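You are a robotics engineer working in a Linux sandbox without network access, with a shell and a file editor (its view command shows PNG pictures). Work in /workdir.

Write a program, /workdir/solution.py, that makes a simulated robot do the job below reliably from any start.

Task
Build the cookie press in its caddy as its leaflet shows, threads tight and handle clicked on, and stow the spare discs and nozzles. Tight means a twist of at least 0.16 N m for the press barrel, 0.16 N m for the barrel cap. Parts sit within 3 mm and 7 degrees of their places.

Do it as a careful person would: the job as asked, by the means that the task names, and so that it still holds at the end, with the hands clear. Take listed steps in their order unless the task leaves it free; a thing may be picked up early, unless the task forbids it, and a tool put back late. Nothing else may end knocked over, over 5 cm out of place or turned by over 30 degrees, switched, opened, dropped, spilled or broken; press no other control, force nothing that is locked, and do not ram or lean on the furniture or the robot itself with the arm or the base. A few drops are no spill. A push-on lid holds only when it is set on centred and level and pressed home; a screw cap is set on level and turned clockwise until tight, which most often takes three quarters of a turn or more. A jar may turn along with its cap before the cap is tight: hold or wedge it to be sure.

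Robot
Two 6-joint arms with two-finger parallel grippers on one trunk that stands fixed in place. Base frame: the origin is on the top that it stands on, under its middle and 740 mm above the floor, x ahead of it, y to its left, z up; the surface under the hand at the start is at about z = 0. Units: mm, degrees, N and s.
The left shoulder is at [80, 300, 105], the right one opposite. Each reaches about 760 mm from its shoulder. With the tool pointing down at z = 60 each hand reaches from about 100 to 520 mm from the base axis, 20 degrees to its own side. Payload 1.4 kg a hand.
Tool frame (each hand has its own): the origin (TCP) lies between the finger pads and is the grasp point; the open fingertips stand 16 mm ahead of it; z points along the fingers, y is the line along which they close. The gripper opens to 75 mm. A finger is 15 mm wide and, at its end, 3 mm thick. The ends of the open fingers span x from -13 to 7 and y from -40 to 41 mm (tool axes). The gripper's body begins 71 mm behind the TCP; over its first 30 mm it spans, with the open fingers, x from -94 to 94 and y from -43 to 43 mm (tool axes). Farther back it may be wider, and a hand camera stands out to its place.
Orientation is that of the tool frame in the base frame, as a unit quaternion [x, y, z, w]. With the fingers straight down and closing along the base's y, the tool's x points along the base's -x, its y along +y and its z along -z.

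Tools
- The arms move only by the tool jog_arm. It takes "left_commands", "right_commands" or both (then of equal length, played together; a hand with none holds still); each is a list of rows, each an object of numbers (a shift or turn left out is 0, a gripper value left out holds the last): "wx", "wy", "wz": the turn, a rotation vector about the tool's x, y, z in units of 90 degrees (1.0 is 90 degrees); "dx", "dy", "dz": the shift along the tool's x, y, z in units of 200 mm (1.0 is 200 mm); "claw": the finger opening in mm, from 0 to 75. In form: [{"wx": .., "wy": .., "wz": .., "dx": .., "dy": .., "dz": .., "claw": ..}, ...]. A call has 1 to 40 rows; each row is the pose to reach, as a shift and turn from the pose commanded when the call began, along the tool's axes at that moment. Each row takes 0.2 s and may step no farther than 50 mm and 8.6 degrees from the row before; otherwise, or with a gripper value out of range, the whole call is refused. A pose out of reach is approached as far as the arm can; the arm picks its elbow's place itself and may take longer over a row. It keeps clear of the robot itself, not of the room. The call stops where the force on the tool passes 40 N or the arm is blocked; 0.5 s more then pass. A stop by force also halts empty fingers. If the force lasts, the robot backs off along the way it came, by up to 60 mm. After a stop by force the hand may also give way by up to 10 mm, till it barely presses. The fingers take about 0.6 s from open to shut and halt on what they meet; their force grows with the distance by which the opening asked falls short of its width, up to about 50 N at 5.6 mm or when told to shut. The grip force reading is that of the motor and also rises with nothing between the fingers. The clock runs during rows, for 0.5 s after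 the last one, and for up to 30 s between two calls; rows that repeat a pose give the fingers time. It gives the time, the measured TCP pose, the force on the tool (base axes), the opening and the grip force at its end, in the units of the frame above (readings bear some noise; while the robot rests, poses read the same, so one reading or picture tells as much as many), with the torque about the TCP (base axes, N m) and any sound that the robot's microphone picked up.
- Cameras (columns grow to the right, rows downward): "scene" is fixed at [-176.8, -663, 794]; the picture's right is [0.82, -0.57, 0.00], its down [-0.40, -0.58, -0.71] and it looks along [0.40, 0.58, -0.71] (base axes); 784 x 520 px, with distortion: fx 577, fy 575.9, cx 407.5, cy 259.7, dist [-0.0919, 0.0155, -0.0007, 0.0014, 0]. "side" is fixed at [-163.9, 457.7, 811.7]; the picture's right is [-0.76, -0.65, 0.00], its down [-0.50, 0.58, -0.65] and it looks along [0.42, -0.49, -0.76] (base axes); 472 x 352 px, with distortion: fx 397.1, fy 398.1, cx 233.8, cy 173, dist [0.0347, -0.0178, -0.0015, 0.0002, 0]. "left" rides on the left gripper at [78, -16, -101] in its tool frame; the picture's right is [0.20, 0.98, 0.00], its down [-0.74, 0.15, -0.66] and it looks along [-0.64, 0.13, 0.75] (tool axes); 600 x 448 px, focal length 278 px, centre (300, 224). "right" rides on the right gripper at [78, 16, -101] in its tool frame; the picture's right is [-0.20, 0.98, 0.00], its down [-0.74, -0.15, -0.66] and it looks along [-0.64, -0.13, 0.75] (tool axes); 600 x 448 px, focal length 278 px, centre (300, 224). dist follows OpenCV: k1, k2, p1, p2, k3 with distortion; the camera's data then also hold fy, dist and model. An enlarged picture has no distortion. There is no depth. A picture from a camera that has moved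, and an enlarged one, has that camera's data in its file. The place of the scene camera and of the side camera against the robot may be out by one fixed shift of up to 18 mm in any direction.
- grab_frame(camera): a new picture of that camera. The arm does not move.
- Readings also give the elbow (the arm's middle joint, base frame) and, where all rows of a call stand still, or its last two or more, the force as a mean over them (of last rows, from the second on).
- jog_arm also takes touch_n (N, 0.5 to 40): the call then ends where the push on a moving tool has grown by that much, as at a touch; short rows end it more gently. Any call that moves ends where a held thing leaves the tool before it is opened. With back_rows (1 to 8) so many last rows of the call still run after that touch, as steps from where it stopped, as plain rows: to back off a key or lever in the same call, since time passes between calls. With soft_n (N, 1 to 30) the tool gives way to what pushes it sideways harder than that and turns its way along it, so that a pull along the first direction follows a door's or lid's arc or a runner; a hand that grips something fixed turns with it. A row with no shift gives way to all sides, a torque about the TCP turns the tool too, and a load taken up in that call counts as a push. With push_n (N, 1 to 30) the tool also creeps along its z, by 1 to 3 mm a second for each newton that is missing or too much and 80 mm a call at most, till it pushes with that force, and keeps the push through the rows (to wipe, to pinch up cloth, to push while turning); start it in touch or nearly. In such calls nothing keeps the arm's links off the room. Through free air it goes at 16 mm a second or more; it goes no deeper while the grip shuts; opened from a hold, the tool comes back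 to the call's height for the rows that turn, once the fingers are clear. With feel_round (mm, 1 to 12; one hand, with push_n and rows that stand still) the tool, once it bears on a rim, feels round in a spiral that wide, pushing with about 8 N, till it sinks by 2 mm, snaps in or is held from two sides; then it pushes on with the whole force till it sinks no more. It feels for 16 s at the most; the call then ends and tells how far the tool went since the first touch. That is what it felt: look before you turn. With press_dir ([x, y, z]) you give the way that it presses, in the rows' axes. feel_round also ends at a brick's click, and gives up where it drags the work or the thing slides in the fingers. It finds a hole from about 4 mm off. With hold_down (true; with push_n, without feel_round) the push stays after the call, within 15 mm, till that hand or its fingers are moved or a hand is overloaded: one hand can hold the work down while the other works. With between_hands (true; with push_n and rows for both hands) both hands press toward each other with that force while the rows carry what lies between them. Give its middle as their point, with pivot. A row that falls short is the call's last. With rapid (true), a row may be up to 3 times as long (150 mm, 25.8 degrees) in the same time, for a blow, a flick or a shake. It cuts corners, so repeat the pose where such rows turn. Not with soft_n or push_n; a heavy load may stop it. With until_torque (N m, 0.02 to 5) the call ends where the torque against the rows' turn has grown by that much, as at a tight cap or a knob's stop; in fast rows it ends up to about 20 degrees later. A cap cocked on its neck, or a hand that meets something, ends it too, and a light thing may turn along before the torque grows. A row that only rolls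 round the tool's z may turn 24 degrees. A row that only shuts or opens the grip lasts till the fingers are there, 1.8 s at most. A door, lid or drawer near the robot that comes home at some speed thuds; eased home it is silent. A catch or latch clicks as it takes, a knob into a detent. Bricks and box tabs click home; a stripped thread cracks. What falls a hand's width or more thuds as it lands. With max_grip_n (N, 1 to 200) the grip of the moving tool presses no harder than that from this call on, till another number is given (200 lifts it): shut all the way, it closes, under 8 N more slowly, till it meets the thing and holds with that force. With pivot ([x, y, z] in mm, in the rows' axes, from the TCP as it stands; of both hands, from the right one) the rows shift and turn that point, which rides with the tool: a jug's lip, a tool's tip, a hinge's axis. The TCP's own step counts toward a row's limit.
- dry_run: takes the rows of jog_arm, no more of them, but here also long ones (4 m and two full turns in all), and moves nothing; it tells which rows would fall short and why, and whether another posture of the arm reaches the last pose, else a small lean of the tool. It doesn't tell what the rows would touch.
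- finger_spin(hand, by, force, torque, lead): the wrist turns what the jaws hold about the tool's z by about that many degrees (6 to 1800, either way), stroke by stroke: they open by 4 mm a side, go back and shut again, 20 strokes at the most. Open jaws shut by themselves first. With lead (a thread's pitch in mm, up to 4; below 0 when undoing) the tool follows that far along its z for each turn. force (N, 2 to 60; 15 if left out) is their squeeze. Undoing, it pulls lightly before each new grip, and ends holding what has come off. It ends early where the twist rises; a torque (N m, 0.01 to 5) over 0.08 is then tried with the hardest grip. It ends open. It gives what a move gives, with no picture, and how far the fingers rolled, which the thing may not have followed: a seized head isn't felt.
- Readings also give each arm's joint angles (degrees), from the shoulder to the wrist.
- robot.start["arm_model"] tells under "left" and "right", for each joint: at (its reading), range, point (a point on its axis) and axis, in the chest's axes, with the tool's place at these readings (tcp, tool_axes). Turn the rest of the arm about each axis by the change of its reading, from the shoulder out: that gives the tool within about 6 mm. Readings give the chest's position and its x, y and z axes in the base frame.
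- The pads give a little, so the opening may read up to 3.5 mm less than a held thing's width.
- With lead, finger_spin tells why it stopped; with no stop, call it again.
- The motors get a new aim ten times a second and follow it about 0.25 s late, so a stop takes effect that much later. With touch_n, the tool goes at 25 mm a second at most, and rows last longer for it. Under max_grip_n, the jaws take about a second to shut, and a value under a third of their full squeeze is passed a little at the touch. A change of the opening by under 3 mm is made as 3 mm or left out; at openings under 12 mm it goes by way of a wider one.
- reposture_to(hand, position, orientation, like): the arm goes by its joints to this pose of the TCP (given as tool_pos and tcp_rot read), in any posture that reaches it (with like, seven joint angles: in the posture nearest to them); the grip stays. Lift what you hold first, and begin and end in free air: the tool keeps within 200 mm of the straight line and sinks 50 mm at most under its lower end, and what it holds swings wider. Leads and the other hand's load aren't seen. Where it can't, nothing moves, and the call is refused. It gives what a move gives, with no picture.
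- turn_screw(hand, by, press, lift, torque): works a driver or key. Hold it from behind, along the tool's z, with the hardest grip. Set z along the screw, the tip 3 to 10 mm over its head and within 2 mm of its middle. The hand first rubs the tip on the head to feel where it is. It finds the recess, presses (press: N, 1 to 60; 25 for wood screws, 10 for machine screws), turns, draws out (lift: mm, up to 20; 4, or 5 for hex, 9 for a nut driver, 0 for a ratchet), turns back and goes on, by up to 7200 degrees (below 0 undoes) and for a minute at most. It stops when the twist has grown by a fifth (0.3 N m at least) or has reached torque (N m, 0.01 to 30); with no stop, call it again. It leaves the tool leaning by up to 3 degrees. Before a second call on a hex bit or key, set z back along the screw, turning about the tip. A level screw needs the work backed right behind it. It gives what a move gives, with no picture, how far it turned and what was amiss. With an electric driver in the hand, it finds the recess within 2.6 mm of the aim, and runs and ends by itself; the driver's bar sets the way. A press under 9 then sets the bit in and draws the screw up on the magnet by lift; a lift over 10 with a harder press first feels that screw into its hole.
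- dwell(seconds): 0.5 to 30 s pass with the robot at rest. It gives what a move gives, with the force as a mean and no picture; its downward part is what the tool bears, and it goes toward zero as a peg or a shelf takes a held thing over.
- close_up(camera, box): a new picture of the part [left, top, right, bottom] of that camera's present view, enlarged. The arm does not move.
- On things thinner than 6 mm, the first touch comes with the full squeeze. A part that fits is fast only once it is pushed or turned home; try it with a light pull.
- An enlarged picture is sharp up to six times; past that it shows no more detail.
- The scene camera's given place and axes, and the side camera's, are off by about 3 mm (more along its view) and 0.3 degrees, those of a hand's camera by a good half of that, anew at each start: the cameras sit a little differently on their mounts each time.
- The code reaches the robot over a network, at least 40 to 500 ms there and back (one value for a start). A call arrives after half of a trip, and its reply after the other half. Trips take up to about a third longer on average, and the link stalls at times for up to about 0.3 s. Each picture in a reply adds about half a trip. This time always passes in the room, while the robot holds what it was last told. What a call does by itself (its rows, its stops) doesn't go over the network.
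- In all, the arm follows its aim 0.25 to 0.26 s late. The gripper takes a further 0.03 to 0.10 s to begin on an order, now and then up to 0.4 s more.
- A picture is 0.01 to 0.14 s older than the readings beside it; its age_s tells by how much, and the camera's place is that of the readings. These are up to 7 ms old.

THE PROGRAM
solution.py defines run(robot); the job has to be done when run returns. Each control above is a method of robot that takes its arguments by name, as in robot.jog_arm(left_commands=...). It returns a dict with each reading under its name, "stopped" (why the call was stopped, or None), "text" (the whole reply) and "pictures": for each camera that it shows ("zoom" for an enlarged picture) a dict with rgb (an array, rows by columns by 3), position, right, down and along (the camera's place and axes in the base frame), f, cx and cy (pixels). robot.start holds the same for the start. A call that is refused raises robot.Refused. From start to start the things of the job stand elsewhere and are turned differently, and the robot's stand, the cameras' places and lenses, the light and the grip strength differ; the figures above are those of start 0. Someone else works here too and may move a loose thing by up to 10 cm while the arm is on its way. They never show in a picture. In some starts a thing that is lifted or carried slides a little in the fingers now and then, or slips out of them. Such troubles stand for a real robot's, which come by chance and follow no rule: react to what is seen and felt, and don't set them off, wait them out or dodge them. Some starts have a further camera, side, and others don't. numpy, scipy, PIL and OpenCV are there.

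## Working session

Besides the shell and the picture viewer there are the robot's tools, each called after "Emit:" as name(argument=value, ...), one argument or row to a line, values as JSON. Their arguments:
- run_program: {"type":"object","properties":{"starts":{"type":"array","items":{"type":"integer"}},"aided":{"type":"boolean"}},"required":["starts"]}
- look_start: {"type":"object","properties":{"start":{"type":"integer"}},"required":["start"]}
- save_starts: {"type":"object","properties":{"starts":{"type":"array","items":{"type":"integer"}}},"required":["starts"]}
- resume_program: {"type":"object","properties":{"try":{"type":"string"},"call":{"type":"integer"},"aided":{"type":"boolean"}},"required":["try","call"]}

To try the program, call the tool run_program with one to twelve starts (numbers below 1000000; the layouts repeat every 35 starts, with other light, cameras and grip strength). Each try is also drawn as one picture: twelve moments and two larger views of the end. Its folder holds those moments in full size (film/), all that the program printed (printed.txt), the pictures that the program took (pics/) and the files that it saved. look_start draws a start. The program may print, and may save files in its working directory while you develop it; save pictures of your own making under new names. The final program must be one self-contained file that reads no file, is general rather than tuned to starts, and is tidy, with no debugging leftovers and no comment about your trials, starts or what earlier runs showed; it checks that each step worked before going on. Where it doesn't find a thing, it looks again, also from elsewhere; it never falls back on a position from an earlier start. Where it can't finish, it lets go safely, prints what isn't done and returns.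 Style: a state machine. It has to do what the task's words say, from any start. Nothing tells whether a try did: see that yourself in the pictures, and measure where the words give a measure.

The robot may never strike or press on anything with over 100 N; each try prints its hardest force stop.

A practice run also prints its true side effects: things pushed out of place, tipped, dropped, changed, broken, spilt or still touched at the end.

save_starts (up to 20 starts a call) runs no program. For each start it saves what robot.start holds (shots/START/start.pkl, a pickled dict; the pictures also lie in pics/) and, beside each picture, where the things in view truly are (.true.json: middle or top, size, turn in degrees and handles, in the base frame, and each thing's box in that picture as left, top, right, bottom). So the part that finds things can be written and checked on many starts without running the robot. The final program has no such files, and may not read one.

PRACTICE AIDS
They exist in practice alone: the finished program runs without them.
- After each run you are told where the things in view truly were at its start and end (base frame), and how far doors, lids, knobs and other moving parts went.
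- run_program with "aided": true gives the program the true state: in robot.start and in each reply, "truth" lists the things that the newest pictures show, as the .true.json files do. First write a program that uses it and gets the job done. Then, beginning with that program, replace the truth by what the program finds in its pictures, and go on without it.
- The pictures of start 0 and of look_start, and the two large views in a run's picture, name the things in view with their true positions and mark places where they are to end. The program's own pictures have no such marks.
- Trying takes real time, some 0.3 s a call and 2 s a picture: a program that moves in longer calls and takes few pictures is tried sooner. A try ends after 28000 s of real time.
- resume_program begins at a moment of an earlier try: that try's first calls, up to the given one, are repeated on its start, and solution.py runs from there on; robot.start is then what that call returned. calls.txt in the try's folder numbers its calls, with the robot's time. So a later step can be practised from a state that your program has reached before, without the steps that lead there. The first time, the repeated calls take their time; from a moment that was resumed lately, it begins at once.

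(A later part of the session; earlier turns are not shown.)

```bash
cd /workdir; cat src/e_world.py; cat dev/trace.py dev/ck.py dev/rs.py dev/inj1.py; cat /tmp/ed.py
```

```text
# ---------------------------------------------------------------- things, grips and room to move

Kind = namedtuple('Kind', 'shape skin least_match sure_match grips spins rests')
Grip = namedtuple('Grip', 'pose width lean cost')

PAD = 10.0
FLIP = turn(X, 180)
ANY_SPIN = np.arange(0, 360, 5.0)
LEANS = (0, 10, 20, 30, 40, 50, 60, 70, -15, -30, -45, -60)
LYING_LEANS = (90, 110, -90)


def side_grips(width, floors, cost=0.0, leans=LEANS):
    """Grips across a thing's axis, leaning off it, whose fingertips stay above one of the floors."""
    grips = []
    for rank, floor in enumerate(floors):
        for lean in leans:
            height = floor + (16 - PAD) * np.cos(np.radians(lean)) + 7 * abs(np.sin(np.radians(lean)))
            grips.append(Grip(shift(z=height) @ turn(Y, 180 - lean) @ shift(z=-PAD), width, lean,
                              cost + 6 * rank + 0.25 * min(abs(lean), 60) + 0.3 * np.clip(max(-lean, lean - 40), 0, 30)))
    return grips


def make_kind(shape, matches, grips=(), spins=ANY_SPIN, rests=(np.eye(4),)):
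    """matches tells how well the edges must fit where the thing is expected, and how well anywhere else."""
    skin = [polygon(radius, z, 10) for _, _, middle, _, _, half, radius in shape.blocks
            for z in np.linspace(middle - half, middle + half, 2 + int(half / 8))]
    return Kind(shape, np.vstack(skin), *matches, list(grips), spins, rests)


def disc_kind(paint):
    by_faces = [Grip(turn(X, 90) @ shift(z=-out), 4.0, 90, cost) for out, cost in ((18, 0.0), (22, 6.0))]
    return make_kind(disc_shape(paint), (0.4 if paint == 'red' else 0.3, 0.52),
                     by_faces + side_grips(40, [-3.5, -0.8], 30), rests=[shift(z=2)])


KINDS = {
    'caddy': make_kind(caddy_shape(), (0.38, 0.6), spins=[0]),
    'drainer': make_kind(drainer_shape(), (0.34, 0.57), spins=[0]),
    'nozzle': make_kind(nozzle_shape(), (0.5, 0.6), side_grips(22, [3.5])),
    'ring': make_kind(ring_shape(), (0.35, 0.48),
                      [grip._replace(pose=turn(Z, 30) @ grip.pose) for grip in side_grips(52, [11.5])],
                      np.arange(0, 360, 60.0)),
    'barrel': make_kind(barrel_shape(), (0.55, 0.62), side_grips(43, [65, 85, 45]) + side_grips(43, [50], leans=LYING_LEANS),
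                        rests=[np.eye(4), shift(z=27.5) @ turn(Y, 93)]),
    'plunger': make_kind(plunger_shape(), (0.45, 0.64), side_grips(10, [132, 100, 60])),
    'cap': make_kind(cap_shape(), (0.42, 0.56), side_grips(53, [4])),
    'handle': make_kind(handle_shape(), (0.36, 0.52), side_grips(36, [13])),
    **{paint: disc_kind(paint) for paint in ('red', *SLOTS)},
}


class Thing:
    """A part of the job. It stands on the table, rides on another thing, is in a hand or is missing."""

    def __init__(self, name):
        self.name, self.kind, self.shape = name, KINDS[name], KINDS[name].shape
        self.base = self.local = self.last_seen = self.last_place = None
        self.seer = None  # the arm whose own camera has just placed it
        self.stray, self.setbacks = False, 0

    @property
    def pose(self):
        if isinstance(self.base, Arm):
            return self.base.tool() @ self.local
        return self.local if self.base is None else self.base.pose @ self.local

    @property
    def middle(self):
        return carry(self.pose, [self.shape.middle])[0]

    @property
    def root(self):
        return self.base if isinstance(self.base, Thing) else self

    @property
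    def known(self):
        return self.root.local is not None

    @property
    def standing(self):
        return self.known and not isinstance(self.base, Arm)

    def shown_by(self, fit, expected):
        """Whether a fit is good enough to be this thing; the farther from its expected pose, the better it must be."""
        distance = length((fit.pose - expected)[:3, 3])
        return fit.match > self.kind.least_match + np.clip(0.015 * (distance - 4), 0, 0.12)

    def unspun(self, pose, like):
        """The pose without any turn about the thing's own axis that can't be seen."""
        return pose @ turn(Z, heading((invert(pose) @ like)[:3, X])) if len(self.kind.spins) > 6 else pose

    def put(self, local, base=None, seer=None):
        self.base, self.local, self.stray, self.seer = base, local, False, seer

    def lose(self):
        """The thing has gone astray: it is somewhere near, and has to be looked for."""
        if self.known:
            self.last_seen, self.last_place = self.middle, (self.local, self.base) if self.standing else None
            self.base, self.local, self.stray = None, None, True


def box_corners(shape, pose, margin=0.0):
    return carry(pose, grid(*zip(shape.low - margin, shape.high + margin)))


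def behind_backdrop(points):
    """Whether points lie behind the slanted plane along which leaflets lean at the back of the table."""
    return points[..., X] > 505 + 0.5 * points[..., Z]


class Furniture:
    """Whatever stands about besides the job's things, as distances in a grid of cells."""

    CELL = 10.0
    CORNER = np.array([-400.0, -1100.0, 0.0])
    CELLS = (125, 220, 70)

    def __init__(self):
        places = self.CORNER + self.CELL * np.moveaxis(np.indices(self.CELLS), 0, -1)
        x, y, z = np.moveaxis(places, -1, 0)
        feet = (z < 5) & (np.abs(x - 60) < 35) & (np.abs(np.abs(y) - 300) < 100)
        self.fixed = (mast_gap(places) < 0) | feet | (x > 690)
        self.doubtful = ((z < 195) | (behind_backdrop(places) & (z < 295))) & (x > -60) & ~self.fixed
        self.doubtful &= np.hypot(x - 60, np.abs(y) - 300) > 115
        self.places = places[self.doubtful].astype(np.float32)
        self.seen_through = np.zeros(len(self.places), bool)
        self.votes = np.zeros(len(self.places), np.int8)
        self.build([])

    def carve(self, view):
        """Notes the cells through which the view sees the bare table or something that is known."""
        pixels = view.project(self.places)
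        shown = view.shows(pixels) & (length(self.places - view.eye) < 650)
        cluttered, known = view.pick(closed(view.strange, 18), pixels), view.pick(view.known, pixels)
        ends = view.eye + (self.places - view.eye) * (view.eye[Z] / np.maximum(view.eye[Z] - self.places[:, Z:], 1))
        harmless = known | (behind_backdrop(ends) & ~behind_backdrop(self.places))
        self.seen_through |= shown & ~cluttered & ~known
        self.votes += shown * np.where(harmless, 1, -1).astype(np.int8)

    def build(self, known):
        """Keeps what no view has cleared, as far as it could stand on the table beside the known shapes."""
        low = np.flatnonzero(self.places[:, Z] < 15)
        for shape, pose in known:
            self.seen_through[low[shape.distance(carry(invert(pose), self.places[low])) < 32]] = True
        taken = np.zeros(self.CELLS, bool)
        taken[self.doubtful] = ~self.seen_through & (self.votes <= 0)
        for level in range(1, 31):
            below = taken[..., level - 1]
            taken[..., level] &= ndimage.binary_dilation(below, np.ones((3, 3))) if level % 2 else below
        taken[..., 0] = False
        taken[..., 8:22] |= taken[..., 6:20]
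        self.field = (ndimage.distance_transform_edt(~(taken | self.fixed)) * self.CELL).astype(np.float32)

    def doubts(self):
        """A sample of the places that count as taken only because no view has cleared them."""
        return self.CORNER + 2 * self.CELL * np.argwhere((self.doubtful & (self.field == 0))[::2, ::2, ::2])

    def distance(self, points):
        cells = np.moveaxis((points - self.CORNER) / self.CELL, -1, 0)
        return ndimage.map_coordinates(self.field, cells, order=1, mode='nearest')


class NoWay(Setback):
    """No free way was found, and the arm has not moved."""


class World:
    """What is known of the table, and the ways that an arm can take over it while the other one rests or holds a part."""

    JOINT_LEVERS = np.array([5, 5, 4, 3, 3, 1.5])
    WAY_MARGIN = 14.0

    def __init__(self, arms, things):
        self.arms, self.things = arms, things
        self.furniture = Furniture()
        self.daring = 0.0  # how much of the margins is given up, when no other way is found
        self.random = np.random.default_rng(0)

    def named(self, name):
        return [thing for thing in self.things if thing.name == name]

    def riders(self, base):
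        return [thing for thing in self.things if thing.base is base]

    def whole(self, base, without=()):
        """One shape for a thing and all that rides on it."""
        shape = Shape()
        shape.include(base.shape, np.eye(4))
        for rider in self.riders(base):
            if rider not in without:
                shape.include(rider.shape, rider.local)
        return shape

    def shapes(self, without=()):
        return [(thing.shape, thing.pose) for thing in self.things
                if thing.known and thing not in without and thing.root not in without]

    def scene(self, without=()):
        """The shapes that may be in the way of a camera."""
        return self.shapes(without) + [arm.fingers() for arm in self.arms]

    def obstacles(self, without=()):
        """The things that stand about, and the room within which a stray one may be."""
        shapes = [(thing.shape, thing.pose) for thing in self.things if thing.standing and thing not in without]
        for thing in self.things:
            if thing.stray:
                room = Shape()
                room.enclose(grid([-130, 130], [-130, 130], [0, self.whole(thing).high[Z]]))
                room.block(0, room.high[Z], 130)
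                shapes.append((room, shift(*thing.last_seen[:2])))
        return shapes

    def ground(self, spots):
        """The height of what a loose thing would rest on at these spots."""
        heights = np.zeros(len(spots))
        for name, top in (('caddy', DECK), ('drainer', 6.0)):
            for tray in self.named(name):
                if tray.known:
                    heights[(np.abs(carry(invert(tray.pose), spots)) < tray.shape.high)[:, :2].all(1)] = top
        return heights

    def clearance(self, arm, angles, opening, obstacles):
        """The room of an arm that may come close to the robot's own body."""
        own = arm.own_gap(angles, opening)
        own = np.maximum(own - SURELY_FREE, (own - 3) / 5) + self.daring / 5
        return np.minimum(self.room(arm, angles, opening, obstacles), own)

    def room(self, arm, angles, opening, obstacles, load=NO_LOAD):
        """How much room the arm, and the points that it carries, have beyond their margins."""
        links, moving = arm.links(angles), arm.spheres[:, 0] >= 2
        spheres = np.concatenate([arm.body(links, opening)[:, moving], carry(links[:, 5], load)], 1)
        size = np.r_[arm.spheres[moving, 4:6].sum(1), np.full(len(load), 2)]
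        gaps = [spheres[..., Z] - size, self.furniture.distance(spheres) - size - 8 + self.daring]
        for other in self.arms:
            if other is not arm:
                big = other.spheres[:, 4] > 10
                theirs = other.body(other.links(other.angles if other.load else REST), 75)[big]
                gaps.append(length(spheres[:, size > 9, None] - theirs) - size[size > 9, None] - other.spheres[big, 4] - 35)
        room = np.min([gap.reshape(len(angles), -1).min(1) for gap in gaps], 0)
        for shape, pose in obstacles:
            local = carry(invert(pose), spheres)
            rows, columns = np.nonzero(((local > shape.low - size[:, None] - 30)
                                        & (local < shape.high + size[:, None] + 30)).all(-1))
            np.minimum.at(room, rows, shape.distance(local[rows, columns]) - size[columns])
        return np.minimum(room, 30)

    def route(self, arm, start, goal, opening):
        """Corners of a free way between two sets of joint angles, or None."""
        obstacles = self.obstacles() + [(other.load.shape, other.load.pose) for other in self.arms
                                        if other.load and other is not arm]
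        load = carry(arm.load.local, arm.load.kind.skin) if arm.load else NO_LOAD
        ends, widening = np.array([start, goal]), np.array([0.15, 0.05]) / (1 + self.daring / 5)

        def gaps(angles):
            return np.c_[self.room(arm, angles, opening, obstacles, load), arm.own_gap(angles, opening, load) - SURELY_FREE]

        def free(angles, at_ends=gaps(ends)):
            from_ends = length((angles[:, None] - ends) * self.JOINT_LEVERS)
            need = np.minimum((at_ends - 1.5 + from_ends[..., None] * widening).min(1), self.WAY_MARGIN)
            return (gaps(angles) >= need).all(1) & (joint_room(angles) >= 0)

        above = arm.solve(shift(z=[40, 90, 150]) @ arm.tool(ends)[:, None])
        lifted = ends[:, None] + grid([0], [-6, -14, -25, -40], [0, -10], [0], [0], [0])
        nodes = [*above[joint_room(above) > 0], *lifted.reshape(-1, 6), *(np.r_[end[0], REST[1:]] for end in ends)]
        scatter = self.random.normal([0, -14, -5, 0, 0, 0], [15, 14, 14, 10, 12, 25], (160, 6))
        scatter *= self.random.choice([0.4, 1, 1, 1.6], (160, 1))
        nodes = np.vstack([nodes, np.repeat(ends, 80, 0) + scatter])
        nodes = np.vstack([ends, nodes[free(nodes)]])
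        spans = length((nodes[:, None] - nodes) * self.JOINT_LEVERS)
        costs, checked = spans + 40, set()
        for _ in range(250):
            before = dijkstra(costs, indices=1, return_predecessors=True)[1]
            way = [0]
            while way[-1] > 1 or len(way) == 1:
                way.append(before[way[-1]])
            if way[-1] < 0:
                return None
            for a, b in zip(way, way[1:]):
                if (a, b) not in checked and not free(np.linspace(nodes[a], nodes[b], 2 + int(spans[a, b] / 10))).all():
                    costs[a, b] = costs[b, a] = np.inf
                    break
                checked |= {(a, b), (b, a)}
            else:
                return nodes[way[1:]]
        return None

    def travel(self, arm, goal, opening=None):
        for other in self.arms:
            if other is not arm and not other.load and np.abs(other.angles - REST).max() > 5 and goal is not REST:
                self.travel(other, REST)
        if not arm.in_step:
            arm.get_in_step()
        for stops in ([goal], [REST, goal], [goal]):
            legs = [self.route(arm, start, end, max(opening or 0, arm.opening)) for start, end in zip([arm.angles, *stops], stops)]
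            if all(leg is not None for leg in legs):
                return arm.follow(np.vstack(legs), opening)
        arm.troubles.append(goal)
        raise NoWay(f'the {arm.name} arm has no free way')



import time
from PIL import Image
np.set_printoptions(suppress=True,linewidth=200,precision=1)
NAMES={'cookie press caddy':'caddy','six-sided foot ring':'ring','plunger':'plunger','icing nozzle':'nozzle','press barrel':'barrel','barrel cap':'cap','plunger handle':'handle','disc drainer':'drainer',**{c+' pattern disc':c for c in('red',*SLOTS)}}
class T: n=0; log=None; robot=None; job=None; C=None; t0=time.time(); saved=0
def say(*a):
    print(T.robot.n,*a,file=T.log,flush=True)
def shot(tag,v,sh,pose,scene):
    im=(255*(np.clip(v.rgb,0,255)/255)**0.7).astype(np.uint8)
    P,n,e=outline(sh,pose,v,scene)
    if len(P):
        uv,n=v.trace(pose,P,n)
        for p,ok in zip(uv,nearest_edges(v,uv,n,e,0.8)[1]>0.5): cv2.circle(im,tuple((p*8).round().astype(int)),8,(0,255,0) if ok else (255,0,255),-1,cv2.LINE_AA,3)
    cv2.putText(im,f'{T.n} {tag}',(5,18),0,0.6,(0,0,255),2); Image.fromarray(im).save(f'd{T.n:03d}.jpg',quality=85); T.n+=1
def versus(thing,pose):
    tr=getattr(T.robot,'truth',None) or []; job=T.job
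    for t in tr:
        if NAMES.get(t['name'])=='caddy': T.C=shift(*t['centre'][:2])@turn(Z,t['yaw'])
    if T.C is None or not job.caddy.known: return ''
    D=job.caddy.pose@invert(T.C); m=carry(pose,[thing.shape.middle])[0]
    c=[(m-carry(D,[t['centre']])[0],t) for t in tr if NAMES.get(t['name'])==thing.name]
    if not c: return 'no truth'
    d,t=min(c,key=lambda x:length(x[0])); return f"err {d} tilt {t['tilt']} incaddy {carry(invert(T.C),[t['centre']])[0]}"
def dump(kind,thing,v,fit,k):
    job=T.job; pic=dict(T.robot.zoom); pic['rgb']=cv2.imencode('.png',pic['rgb'])[1]
    arm=min(job.arms,key=lambda a:length((a.tool()@a.lens)[:3,3]-v.eye))
    pickle.dump(dict(kind=kind,name=thing.name,pic=pic,cam=v.pose,fit=tuple(fit),tool=arm.tool(),opening=arm.opening,truth=T.robot.truth,C=T.C,seat=k.get('seat'),
      things=[(t.name,t.pose if t.known else None,t is thing,t.base.name if t.base else None) for t in job.world.things]),open(f'd{T.n:03d}.pkl','wb'))
def trace(kind,*a,**k):
    if kind=='state':
        job,state=a; T.job=job; say('==',state.__name__,job.step.name,f"t={(T.robot.last or T.robot.start).get('time_s')} real={time.time()-T.t0:.0f}")
        if state.__name__=='approach': p=job.plan; say('   plan',job.thing.name,p.arm.name,'lean',p.grip.lean,'final' if p.final else f'stop {p.target.place[:3,3]}',round(p.cost),'from',p.source.place[:3,3])
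        if state.__name__ in('choose','take_stock') and T.robot.n>T.saved and KEEP: T.saved=T.robot.n; slim(job); save_state(job,T.robot,state.__name__+'_'+job.step.name)
    elif kind=='trouble':
        if not isinstance(a[0],Setback): import traceback; say('!! EXC',traceback.format_exc())
    elif kind=='grasp':
        job=a[0]; say('   grasp',job.arm.opening,twist_between(job.tool,job.arm.tool()))
    elif kind=='down':
        job=a[0]; say('   down',a[1],twist_between(job.tool,job.arm.tool()),np.array(job.arm.reading[job.arm.name+'_ft_force']),job.arm.reading.get('heard') or '')
    elif kind=='stroke':
        job=a[0]; say('   stroke',np.round(a[1:]),'z',round(job.height(),1),'Tz',round(job.arm.reading[job.arm.name+'_torque'][2],2),(job.arm.reading['stopped'] or '')[-30:],job.arm.reading.get('heard') or '')
    else:
        thing,v,sh,fit=a; job=T.job; scene=k.get('scene') or job.world.scene([thing])
        extra=f"score {k['score']:.2f} at {fit.pose[:3,3]}" if 'score' in k else f"off {twist_between(k['seat'],fit.pose)}" if 'seat' in k else f"moved {twist_between(thing.pose,fit.pose)[:3 if kind=='approach' else 6]}"
        say(f'   [{T.n}]',kind,thing.name,f'm={fit.match:.2f}',extra,versus(thing,fit.pose) if thing.name not in('caddy','drainer') else ''); dump(kind,thing,v,fit,k); shot(kind+' '+thing.name,v,sh,fit.pose,scene)
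_print=print
def print(*a,**k):
    if 'file' not in k and T.log:
        say('!!',*a)
        if str(a[0]).startswith('CHECK'): return
        r=T.robot.last or {}
        if r.get('stopped'): say('!! stopped:',r['stopped'],r.get('heard'))
        for key in r:
            if 'out of reach' in key: say('!! short:',str(r[key])[:160])
    _print(*a,**k)
def slim(job):
    for L in job.survey.lookouts.values():
        for k in('rgb','tones','hues','lattice_rays'): L.view.__dict__.pop(k,None)
    F=job.world.furniture; F.field=np.minimum(F.field,150)
KEEP=True; RESUME=None; UNTIL=None
def run(robot):
    T.robot=robot=Counting(robot); T.log=open('log.txt','w'); say('clock',time.strftime('%H:%M:%S'))
    if RESUME:
        job=load_state(RESUME,robot); T.saved=robot.n; state=getattr(job,RESUME.split('ck_')[1].split('_',1)[1].rstrip('*').rsplit('_',1)[0])
    else: job=Job(robot); state=job.wake
    if UNTIL: UNTIL(job)
    try: job.run(state); job.report()
    except Exception:
        import traceback; say(traceback.format_exc()); raise
    import resource; say('clock',time.strftime('%H:%M:%S'),'rss',resource.getrusage(resource.RUSAGE_SELF).ru_maxrss//1000)
import pickle, io, glob
class Counting:
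    def __init__(s,robot,n=0): s._r=robot; s.n=n; s.start=robot.start; s.Refused=robot.Refused; s.last=None
    def __getattr__(s,k):
        f=getattr(s._r,k)
        def g(**kw):
            s.n+=1; s.last=f(**kw)
            if 'zoom' in (s.last.get('pictures') or {}): s.zoom=s.last['pictures']['zoom']; s.truth=s.last.get('truth')
            return s.last
        return g
def _ids():
    d={id(k):('kind',n) for n,k in KINDS.items()}; d.update({id(k.shape):('shape',n) for n,k in KINDS.items()}); return d
def save_state(obj,robot,tag):
    ids=_ids()
    class Pk(pickle.Pickler):
        def persistent_id(s,o):
            if isinstance(o,Counting): return ('robot',0)
            if isinstance(o,type) and globals().get(o.__name__) is o and o.__module__==Arm.__module__: return ('cls',o.__name__)
            if isinstance(o,np.ndarray) and o.dtype==np.float32 and o.ndim==2 and o.shape[1]==3 and len(o)>100000: return ('places',0)
            return ids.get(id(o))
    import gzip
    with gzip.open(f'ck_{robot.n}_{tag}.pkl','wb',compresslevel=1) as f: Pk(f).dump(obj)
    print('CHECKPOINT',tag,'call',robot.n)
def load_state(path,robot):
    class Un(pickle.Unpickler):
        def persistent_load(s,p):
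            if p[0]=='places': return Furniture().places
            return robot if p[0]=='robot' else globals()[p[1]] if p[0]=='cls' else KINDS[p[1]] if p[0]=='kind' else KINDS[p[1]].shape
    import gzip
    path=glob.glob(path)[0]
    if robot is not None: robot.n=int(path.split('ck_')[1].split('_')[0])
    return Un(gzip.open(path,'rb')).load()

import glob as _g
RESUME=open('/workdir/dev/resume.txt').read().strip()
_ls=load_state
def load_state(path,robot):
    job=_ls(path,robot)
    for s,n in zip(job.steps,leaflet_steps()):
        for k,v in vars(n).items():
            if k not in vars(s) or k in('mouth','leans','lift','play'): setattr(s,k,v)
    for t in job.world.things:
        for k,v in vars(Thing(t.name)).items(): t.__dict__.setdefault(k,v)
    job.world.__dict__.setdefault('daring',0.0)
    for a in job.arms: a.__dict__.setdefault('troubles',[]); a.__dict__.setdefault('barred',[]); a.sounds=''
    return job

def UNTIL(job):
    job.steps=[job.steps[i] for i in (0,1,2,3,4,8,9)]
    done=set(); old=trace
    def tr(kind,*a,**k):
        if kind=='state':
            n=a[1].__name__
            if n=='bring' and 'c' not in done:
                done.add('c'); c=job.caddy; c.put(shift(55,45)@c.pose@turn(Z,12)); say('INJECT caddy')
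            if n=='vet' and job.step.name=='red' and 'd' not in done:
                done.add('d'); c=job.world.things[1]; c.put(shift(-30,70)@c.pose@turn(Z,-15)); say('INJECT drainer')
                job.plan=plan_transfer(job.world,job.thing,job.step,job.caddy.pose@job.step.seat); job.arm=job.plan.arm
            if n=='bring' and job.step.name=='ring' and 'e' not in done:
                done.add('e'); c=job.caddy; c.put(shift(12,-25)@c.pose@turn(Z,-4)); say('INJECT caddy small')
        old(kind,*a,**k)
    globals()['trace']=tr
def sub(path,a,b,count=1):
    p='/workdir/'+path; s=open(p).read()
    assert s.count(a)>=1, (path,'missing',a[:60])
    assert count==0 or s.count(a)==count, (path,'count',s.count(a),a[:60])
    open(p,'w').write(s.replace(a,b))
```

```bash
cd /workdir; cat src/a_geom.py src/d_arm.py
```

```text
"""Builds the cookie press in its caddy and stows the spare discs and nozzles.

Lengths are in mm, angles in degrees and poses are 4 x 4 matrices in the base frame.
Things are found by fitting their edges in the pictures; the job itself is the state
machine in class Job at the end of this file.
"""
from collections import namedtuple

import cv2
import numpy as np
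from scipy import ndimage
from scipy.sparse.csgraph import dijkstra
from scipy.spatial import ConvexHull
from scipy.spatial.transform import Rotation

# ---------------------------------------------------------------- poses

X, Y, Z = 0, 1, 2


def shift(x=0.0, y=0.0, z=0.0):
    offset = np.stack(np.broadcast_arrays(x, y, z), -1)
    pose = np.tile(np.eye(4), offset.shape[:-1] + (1, 1))
    pose[..., :3, 3] = offset
    return pose


def turn(axis, angle):
    angle = np.radians(angle)
    a, b = (axis + 1) % 3, (axis + 2) % 3
    pose = np.tile(np.eye(4), np.shape(angle) + (1, 1))
    pose[..., a, a] = pose[..., b, b] = np.cos(angle)
    pose[..., b, a], pose[..., a, b] = np.sin(angle), -np.sin(angle)
    return pose


def frame(axes, origin):
    pose = np.eye(4)
    left, _, right = np.linalg.svd(axes)
    pose[:3, :3], pose[:3, 3] = left @ right, origin
    return pose


def invert(pose):
    return np.linalg.inv(pose)


def carry(pose, points):
    """The points of a frame, told in the frame that the pose is given in."""
    return np.asarray(points, float) @ np.swapaxes(pose[..., :3, :3], -1, -2) + pose[..., None, :3, 3]


def nudge(pose, twist):
    """Shifts the pose by twist[:3] and turns it about its origin by twist[3:]."""
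    moved = pose.copy()
    moved[:3, :3] = Rotation.from_rotvec(np.radians(twist[3:])).as_matrix() @ pose[:3, :3]
    moved[:3, 3] += twist[:3]
    return moved


def twist_between(start, end):
    spin = Rotation.from_matrix(end[:3, :3] @ start[:3, :3].T).as_rotvec()
    return np.r_[end[:3, 3] - start[:3, 3], np.degrees(spin)]


def length(vector):
    return np.linalg.norm(vector, axis=-1)


def unit(vector):
    return vector / np.maximum(length(vector), 1e-9)[..., None]


def angle_between(a, b):
    return np.degrees(np.arccos(np.clip((unit(a) * unit(b)).sum(-1), -1, 1)))


def heading(vector):
    return np.degrees(np.arctan2(vector[..., 1], vector[..., 0]))


def wrap(angle, period=360.0):
    return (angle + period / 2) % period - period / 2


def grid(*axes):
    return np.stack(np.meshgrid(*axes, indexing='ij'), -1).reshape(-1, len(axes))


# ---------------------------------------------------------------- an arm and its model

UPPER_ARM, FOREARM, FOREARM_BEND, WRIST = 264.0, 252.24, 13.76, 74.0
FLANGE = shift(44, 0, 166)
FOOT_BOX = (36, 100, 50)
SURELY_FREE = 14.0  # closer to the robot itself than this, a hand may be held back
NO_LOAD = np.zeros((0, 3))
JOINT_LOW = np.array([-148, -88, 2, -88, 2, -118.0])
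JOINT_HIGH = np.array([173, 118, 175, 88, 178, 118.0])
JOINT_STIFFNESS = np.array([80, 80, 80, 10, 10, 10.0])
REST = np.array([0, -30, 85, 80, 90, 0.0])
LINK_MASSES = ((1, 1.24, (0, 0, 132)), (2, 0.85, (-30, 0, 122)), (3, 0.46, (0, 0, 37)), (4, 0.35, (0, 0, 5)),
               (5, 0.7, (-39, 0, -96)))

# What the readings don't know: joint offsets, joint give under weight (degrees per N m),
# and a twist each at the arm's foot and at its tool.
ERROR_GUESS = np.r_[np.zeros(6), 0, 0.05, 0.05, 0.5, 1.4, 0, 0, 0, 0, 0, -1.43, 0, np.zeros(6)]
ERROR_SPREAD = np.r_[1.5, 1.5, 1.5, 3, 3, 3, 1e-3, 0.03, 0.05, 0.25, 0.6, 1e-3,
                     3, 3, 1.5, 0.3, 0.3, 1e-3, 2, 2, 3, 0.3, 0.3, 1e-3]


def chain(side, angles):
    """The frames of the six links, the last being the tool's."""
    q = np.moveaxis(np.asarray(angles, float), -1, 0)
    links = [shift(60, side * 300, 104.8) @ turn(Z, -side * q[0]) @ shift(20)]
    links.append(links[-1] @ turn(Y, q[1]))
    links.append(links[-1] @ shift(z=UPPER_ARM) @ turn(Y, q[2]))
    links.append(links[-1] @ shift(*turn(Y, -FOREARM_BEND)[:3, 2] * FOREARM) @ turn(Y, q[3]))
    links.append(links[-1] @ shift(z=WRIST) @ turn(X, -side * (q[4] - 90)))
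    links.append(links[-1] @ turn(Z, -side * q[5]) @ FLANGE)
    return np.stack(links, -3)


def unchain(side, tool):
    """The joint angles for poses of the tool; NaN where a pose is out of reach."""
    wrist = (tool @ invert(FLANGE))[..., :3, 3] - [60, side * 300, 104.8]
    swing = heading(wrist)
    local = turn(Z, -swing) @ tool
    pitch = wrap(np.degrees(np.arctan2(local[..., 0, 2], local[..., 2, 2])) - 120) + 120
    lean = -np.degrees(np.arcsin(np.clip(local[..., 1, 2], -1, 1)))
    roll = heading((turn(X, -lean) @ turn(Y, -pitch) @ local)[..., 0])
    out = length(wrist[..., :2]) - 20 - WRIST * np.sin(np.radians(pitch))
    up = wrist[..., 2] - WRIST * np.cos(np.radians(pitch))
    cosine = (out ** 2 + up ** 2 - UPPER_ARM ** 2 - FOREARM ** 2) / (2 * UPPER_ARM * FOREARM)
    bend = np.arccos(np.where(np.abs(cosine) <= 1, cosine, np.nan))
    shoulder = np.degrees(np.arctan2(out, up) - np.arctan2(FOREARM * np.sin(bend), UPPER_ARM + FOREARM * cosine))
    elbow = np.degrees(bend) + FOREARM_BEND
    return np.stack([-side * swing, shoulder, elbow, pitch - shoulder - elbow, 90 - side * lean, -side * roll], -1)


def joint_axes(side, links):
    """A point on each joint's axis and the axis itself."""
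    points = links[..., :3, 3][..., [0, 1, 2, 3, 4, 4], :]
    points[..., 0, :] = 60, side * 300, 0
    axes = [-side * links[..., 0, :3, 2], *(links[..., i, :3, 1] for i in (1, 2, 3)),
            -side * links[..., 4, :3, 0], -side * links[..., 5, :3, 2]]
    return points, np.stack(axes, -2)


def weight_torques(side, angles):
    links = chain(side, angles)
    points, axes = joint_axes(side, links)
    torques = np.zeros(np.shape(angles))
    for link, mass, centre in LINK_MASSES:
        lever = carry(links[..., link, :, :], [centre]) - points
        torques += (np.cross(lever, [0, 0, -9.81e-3 * mass]) * axes).sum(-1) * (np.arange(6) <= link)
    return torques


def mast_gap(points, radius=0.0):
    """How far spheres keep from the mast between the arms."""
    x, y, z = np.moveaxis(points, -1, 0)
    return np.hypot(x + 0.31 * np.maximum(z - 60, 0), y) - np.where(z - radius < 90, 50, 32) - radius


def joint_room(angles):
    """Degrees to the nearest joint limit; negative for angles that can't be had."""
    return np.nan_to_num(np.minimum(angles - JOINT_LOW, JOINT_HIGH - angles).min(-1), nan=-99)


def sphere_table(side):
    """Rows of (link, x, y, z, radius, margin, jaw); jaw tells which way a sphere goes as the fingers open."""
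    rows = [(0, -20, 0, z, 48, 10, 0) for z in (-85, -45)] + [(0, -5, 0, 0, 52, 10, 0)]
    rows += [(1, 0, 0, z, 36, 15, 0) for z in range(50, 240, 36)] + [(2, -15, 0, 5, 54, 15, 0)]
    rows += [(2, -60, 0, z, 36, 15, 0) for z in range(25, 246, 44)]
    rows += [(3, 0, 0, 10, 42, 12, 0), (3, -45, 0, 50, 44, 12, 0), (4, 0, 0, 5, 40, 12, 0)]
    rows += [(5, -44, 0, z, 36, 10, 0) for z in (-140, -110)]
    rows += [(5, x, y, -80, 20, 6, 0) for x in (-76, -44, -12) for y in (-28, 0, 28)]
    rows += [(5, x, -0.2 * side * x, 0.3 * x - 140, 12, 8, 0) for x in (0, 20, 40, 60)]
    rows += [(5, 82, -16 * side, -107, 23, 8, 0)]
    for z, back, radius, count, margin in ((14.5, -6.5, 1.5, 3, 0.5), (8, -12, 1.8, 4, 1), (0, -18, 2.3, 4, 1.5),
                                           (-10, -26, 3.3, 4, 2), (-21, -37, 5.5, 4, 2), (-34, -49, 8, 4, 3),
                                           (-48, -66, 11, 4, 3), (-61, -92, 13, 4, 4)):
        rows += [(5, x, jaw * radius, z, radius, margin, jaw)
                 for x in np.linspace(back + radius, 7 - radius, count) for jaw in (1, -1)]
    return np.array(rows, float)


class Setback(Exception):
    """A step did not work out; the job thinks again."""


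def read_pose(reading, name):
    return frame(Rotation.from_quat(reading[name + '_tcp_rot']).as_matrix(), reading[name + '_tool_pos'])


def camera_pose(picture):
    return frame(np.array([picture['right'], picture['down'], picture['along']]).T, picture['position'])


def zoom_box(view, points, most=5.0):
    """The part of a view, as close_up takes it, that holds these points."""
    pixels = np.clip(view.project(points), 0, view.size)
    low, high = pixels.min(0), pixels.max(0)
    half = view.size / 2 * np.clip(((high - low) / view.size).max(), 1 / most, 1)
    middle = np.clip((low + high) / 2, half, view.size - half)
    return np.r_[middle - half, middle + half].tolist()


class Arm:
    """One arm. Joint angles are those that it reads; poses are where the tool truly is."""

    def __init__(self, robot, name, side):
        self.robot, self.name, self.side = robot, name, side
        self.errors = ERROR_GUESS.copy()
        self.spheres = sphere_table(side)
        self.load, self.in_step, self.sounds = None, False, ''
        self.troubles, self.barred = [], []
        self.take(robot.start)
        self.goal = self.aim = self.angles
        self.picture = robot.start['pictures'][name]
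        self.mount = invert(read_pose(robot.start, name)) @ camera_pose(self.picture)
        fingers = align(fingers_shape(self.opening), np.eye(4), [View(self.picture, self.mount)], [], np.eye(4),
                        (2, 2, 2, 0.15, 0.15, 0.15), widths=(6, 4, 2.5, 1.5, 1))
        self.lens = invert(fingers.pose) @ self.mount if fingers.match > 0.5 else self.mount

    def take(self, reading):
        self.angles = unchain(self.side, read_pose(reading, self.name))
        self.opening = reading[self.name + '_opening']
        self.sounds += str(reading.get('heard') or '')
        self.reading = reading

    def slack(self, angles, errors):
        return errors[:6] + errors[6:12] * weight_torques(self.side, angles)

    def ends(self, errors):
        foot = shift(60, self.side * 300)
        return nudge(foot, errors[12:18]) @ invert(foot), nudge(np.eye(4), errors[18:])

    def links(self, angles, errors=None):
        errors = self.errors if errors is None else errors
        foot, tip = self.ends(errors)
        links = foot @ chain(self.side, angles + self.slack(angles, errors))
        links[..., 5, :, :] = links[..., 5, :, :] @ tip
        return links

    def tool(self, angles=None, errors=None):
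        return self.links(self.angles if angles is None else angles, errors)[..., 5, :, :]

    def solve(self, tool):
        foot, tip = self.ends(self.errors)
        true = unchain(self.side, invert(foot) @ tool @ invert(tip))
        return true - self.slack(true - self.slack(true, self.errors), self.errors)

    def body(self, links, opening):
        """The middles of the spheres that make up the arm."""
        local = self.spheres[:, 1:4] + self.spheres[:, 6:] * [0, opening / 2, 0]
        return np.concatenate([carry(links[..., i, :, :], local[self.spheres[:, 0] == i]) for i in range(6)], -2)

    def own_gap(self, angles, opening, load=NO_LOAD):
        """How far the hand and its load keep from the arm's shoulder, the feet of both arms and the mast."""
        links = chain(self.side, angles)
        spheres = np.concatenate([self.body(links, opening), carry(links[:, 5], load)], 1)
        link, radius = np.vstack([self.spheres[:, [0, 4]], np.tile([6, 0], (len(load), 1))]).T
        trunk, hand = link <= 1, link >= 4
        shoulder = (length(spheres[:, hand, None] - spheres[:, None, trunk]) - radius[trunk]).min(2) - radius[hand]
        off_foot = np.abs(np.abs(spheres[:, link == 5] - [60, 0, 0]) - [0, 300, 0])
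        foot = length(np.maximum(off_foot - FOOT_BOX, 0)) - radius[link == 5]
        return np.hstack([shoulder, foot, mast_gap(spheres, radius)]).min(1)

    def may_reach(self, angles, opening):
        """Whether the robot lets the hand go there."""
        if self.own_gap(angles[None], opening)[0] > SURELY_FREE:
            return True
        return 'no clear posture' not in self.robot.dry_run(**self.commands([angles], opening))['text']

    def photo(self, points=None, most=5.0):
        """A new picture of the hand's camera, enlarged on the points if there are any, and the camera's pose."""
        if points is None:
            picture = self.robot.grab_frame(camera=self.name)['pictures'][self.name]
        else:
            box = zoom_box(View(self.picture, self.tool() @ self.lens), points, most)
            picture = self.robot.close_up(camera=self.name, box=box)['pictures']['zoom']
        self.angles = unchain(self.side, camera_pose(picture) @ invert(self.mount))
        return picture, self.tool() @ self.lens

    def look(self, points, most=5.0):
        return View(*self.photo(points, most))

    def fingers(self):
        return fingers_shape(self.opening), self.tool()

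    def get_in_step(self):
        """Makes the commanded pose known again, as a stopped call leaves it open."""
        pose = chain(self.side, self.angles)[5]
        try:
            self.take(self.robot.reposture_to(hand=self.name, position=pose[:3, 3].tolist(),
                                              orientation=Rotation.from_matrix(pose[:3, :3]).as_quat().tolist()))
        except self.robot.Refused:
            return
        self.goal = self.aim = unchain(self.side, pose)
        self.in_step = True

    def commands(self, path, claw):
        """The rows that take the tool through these joint angles."""
        steps = invert(chain(self.side, self.aim)[5]) @ chain(self.side, path)[:, 5]
        rows = [dict(zip(('dx', 'dy', 'dz', 'wx', 'wy', 'wz'),
                         (twist_between(np.eye(4), step) / np.repeat([200, 90], 3)).tolist())) for step in steps]
        return {self.name + '_commands': rows if claw is None else [dict(row, claw=float(claw)) for row in rows]}

    def send(self, path, claw=None, **options):
        """Commands the joint angles row by row; tells whether they all ran."""
        path = np.vstack([np.linspace(start, end, 2 + int(self.strides(start, end, 48, 8.4)))[1:]
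                          for start, end in zip([self.aim, *path], path)])
        for first in range(0, len(path), 40):
            part = path[first:first + 40]
            self.take(self.robot.jog_arm(**self.commands(part, claw), **options))
            self.aim = part[-1]
            held_back = any('out of reach' in key for key in self.reading)
            if held_back:
                self.barred.append(self.aim)
            if held_back or self.reading['stopped']:
                self.goal = self.aim = self.angles
                self.in_step = False
                return False
        return True

    def strides(self, start, end, pace, swivel):
        """How many rows a straight joint move takes, if the tool may shift and turn that much in each."""
        tools = chain(self.side, np.linspace(start, end, 13))[:, 5]
        steps = invert(tools[:-1]) @ tools[1:]
        turns = np.degrees(Rotation.from_matrix(steps[:, :3, :3]).magnitude())
        return 12 * max(length(steps[:, :3, 3]).max() / pace, turns.max() / swivel)

    def paced(self, corners, pace):
        """Rows along straight joint moves through the corners, easing in and out of each."""
        rows = []
        for start, end in zip(corners, corners[1:]):
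            share = np.linspace(0, 1, 2 + int(1.3 * self.strides(start, end, pace, 8)))[1:]
            rows += list(start + (end - start) * (share - 0.04 * np.sin(2 * np.pi * share))[:, None])
        return rows

    def follow(self, corners, claw=None):
        pace = 30 if self.load else 45
        if not self.send(self.paced([self.aim] + list(corners), pace) + [corners[-1]] * 2, claw):
            raise Setback(f'the {self.name} arm was stopped on its way')
        self.goal = self.aim

    def glide(self, tool, pace=12.0):
        """Moves the tool straight to a pose, keeping the lead that the command has over the goal."""
        start = self.tool(self.goal)
        twist = twist_between(start, tool)
        count = int(np.ceil(max(length(twist[:3]) / pace, length(twist[3:]) / 5, 1)))
        self.pass_through([nudge(start, twist * k / count) for k in range(1, count + 1)])

    def stir(self, tool, radius):
        """Circles out from a pose and back in, so that a part that has caught on a rim slips in."""
        share = np.linspace(0, 1, 25)
        offsets = radius * np.sin(np.pi * share)[:, None] * turn(Z, 1080 * share)[:, :3, X]
        self.pass_through(shift(*offsets.T) @ tool)

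    def pass_through(self, tools):
        path = self.solve(np.array([*tools, tools[-1]]))
        if joint_room(path).min() < -4:
            raise Setback(f'the {self.name} arm cannot reach there')
        path = self.within_limits(path)
        if not self.send(self.within_limits(path + self.aim - self.goal)):
            raise Setback(f'the {self.name} arm was stopped')
        self.goal = path[-1]

    def within_limits(self, angles):
        return np.clip(angles, JOINT_LOW + 0.1, JOINT_HIGH - 0.1)

    def settle(self, tool, pace=12.0, weights=(1, 1, 0.5, 1.5, 1.5, 1.5), within=0.7):
        """Glides to a pose in free air, then leads the command until the readings agree with it."""
        self.glide(tool, pace)
        for _ in range(3):
            here = self.tool()
            miss = twist_between(here, tool)
            if length(miss * weights) < within:
                break
            lead = self.solve(nudge(here, 0.9 * miss * np.sign(weights))) - self.angles
            aim = self.goal + np.clip(self.aim + lead - self.goal, -1.5, 1.5)
            if not self.send(self.within_limits([aim, aim])):
                raise Setback(f'the {self.name} arm was stopped')

    def lead_for(self, force):
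        """How far the command must lead the soft joints for the tool to push with that force."""
        links = chain(self.side, self.angles)
        points, axes = joint_axes(self.side, links)
        return np.degrees((axes * np.cross((links[5, :3, 3] - points) / 1000, force)).sum(1) / JOINT_STIFFNESS)

    def set_jaws(self, opening, rows=4, **options):
        if not self.send([self.aim] * rows, opening, **options):
            raise Setback(f'the {self.name} hand met something as its fingers moved')
```

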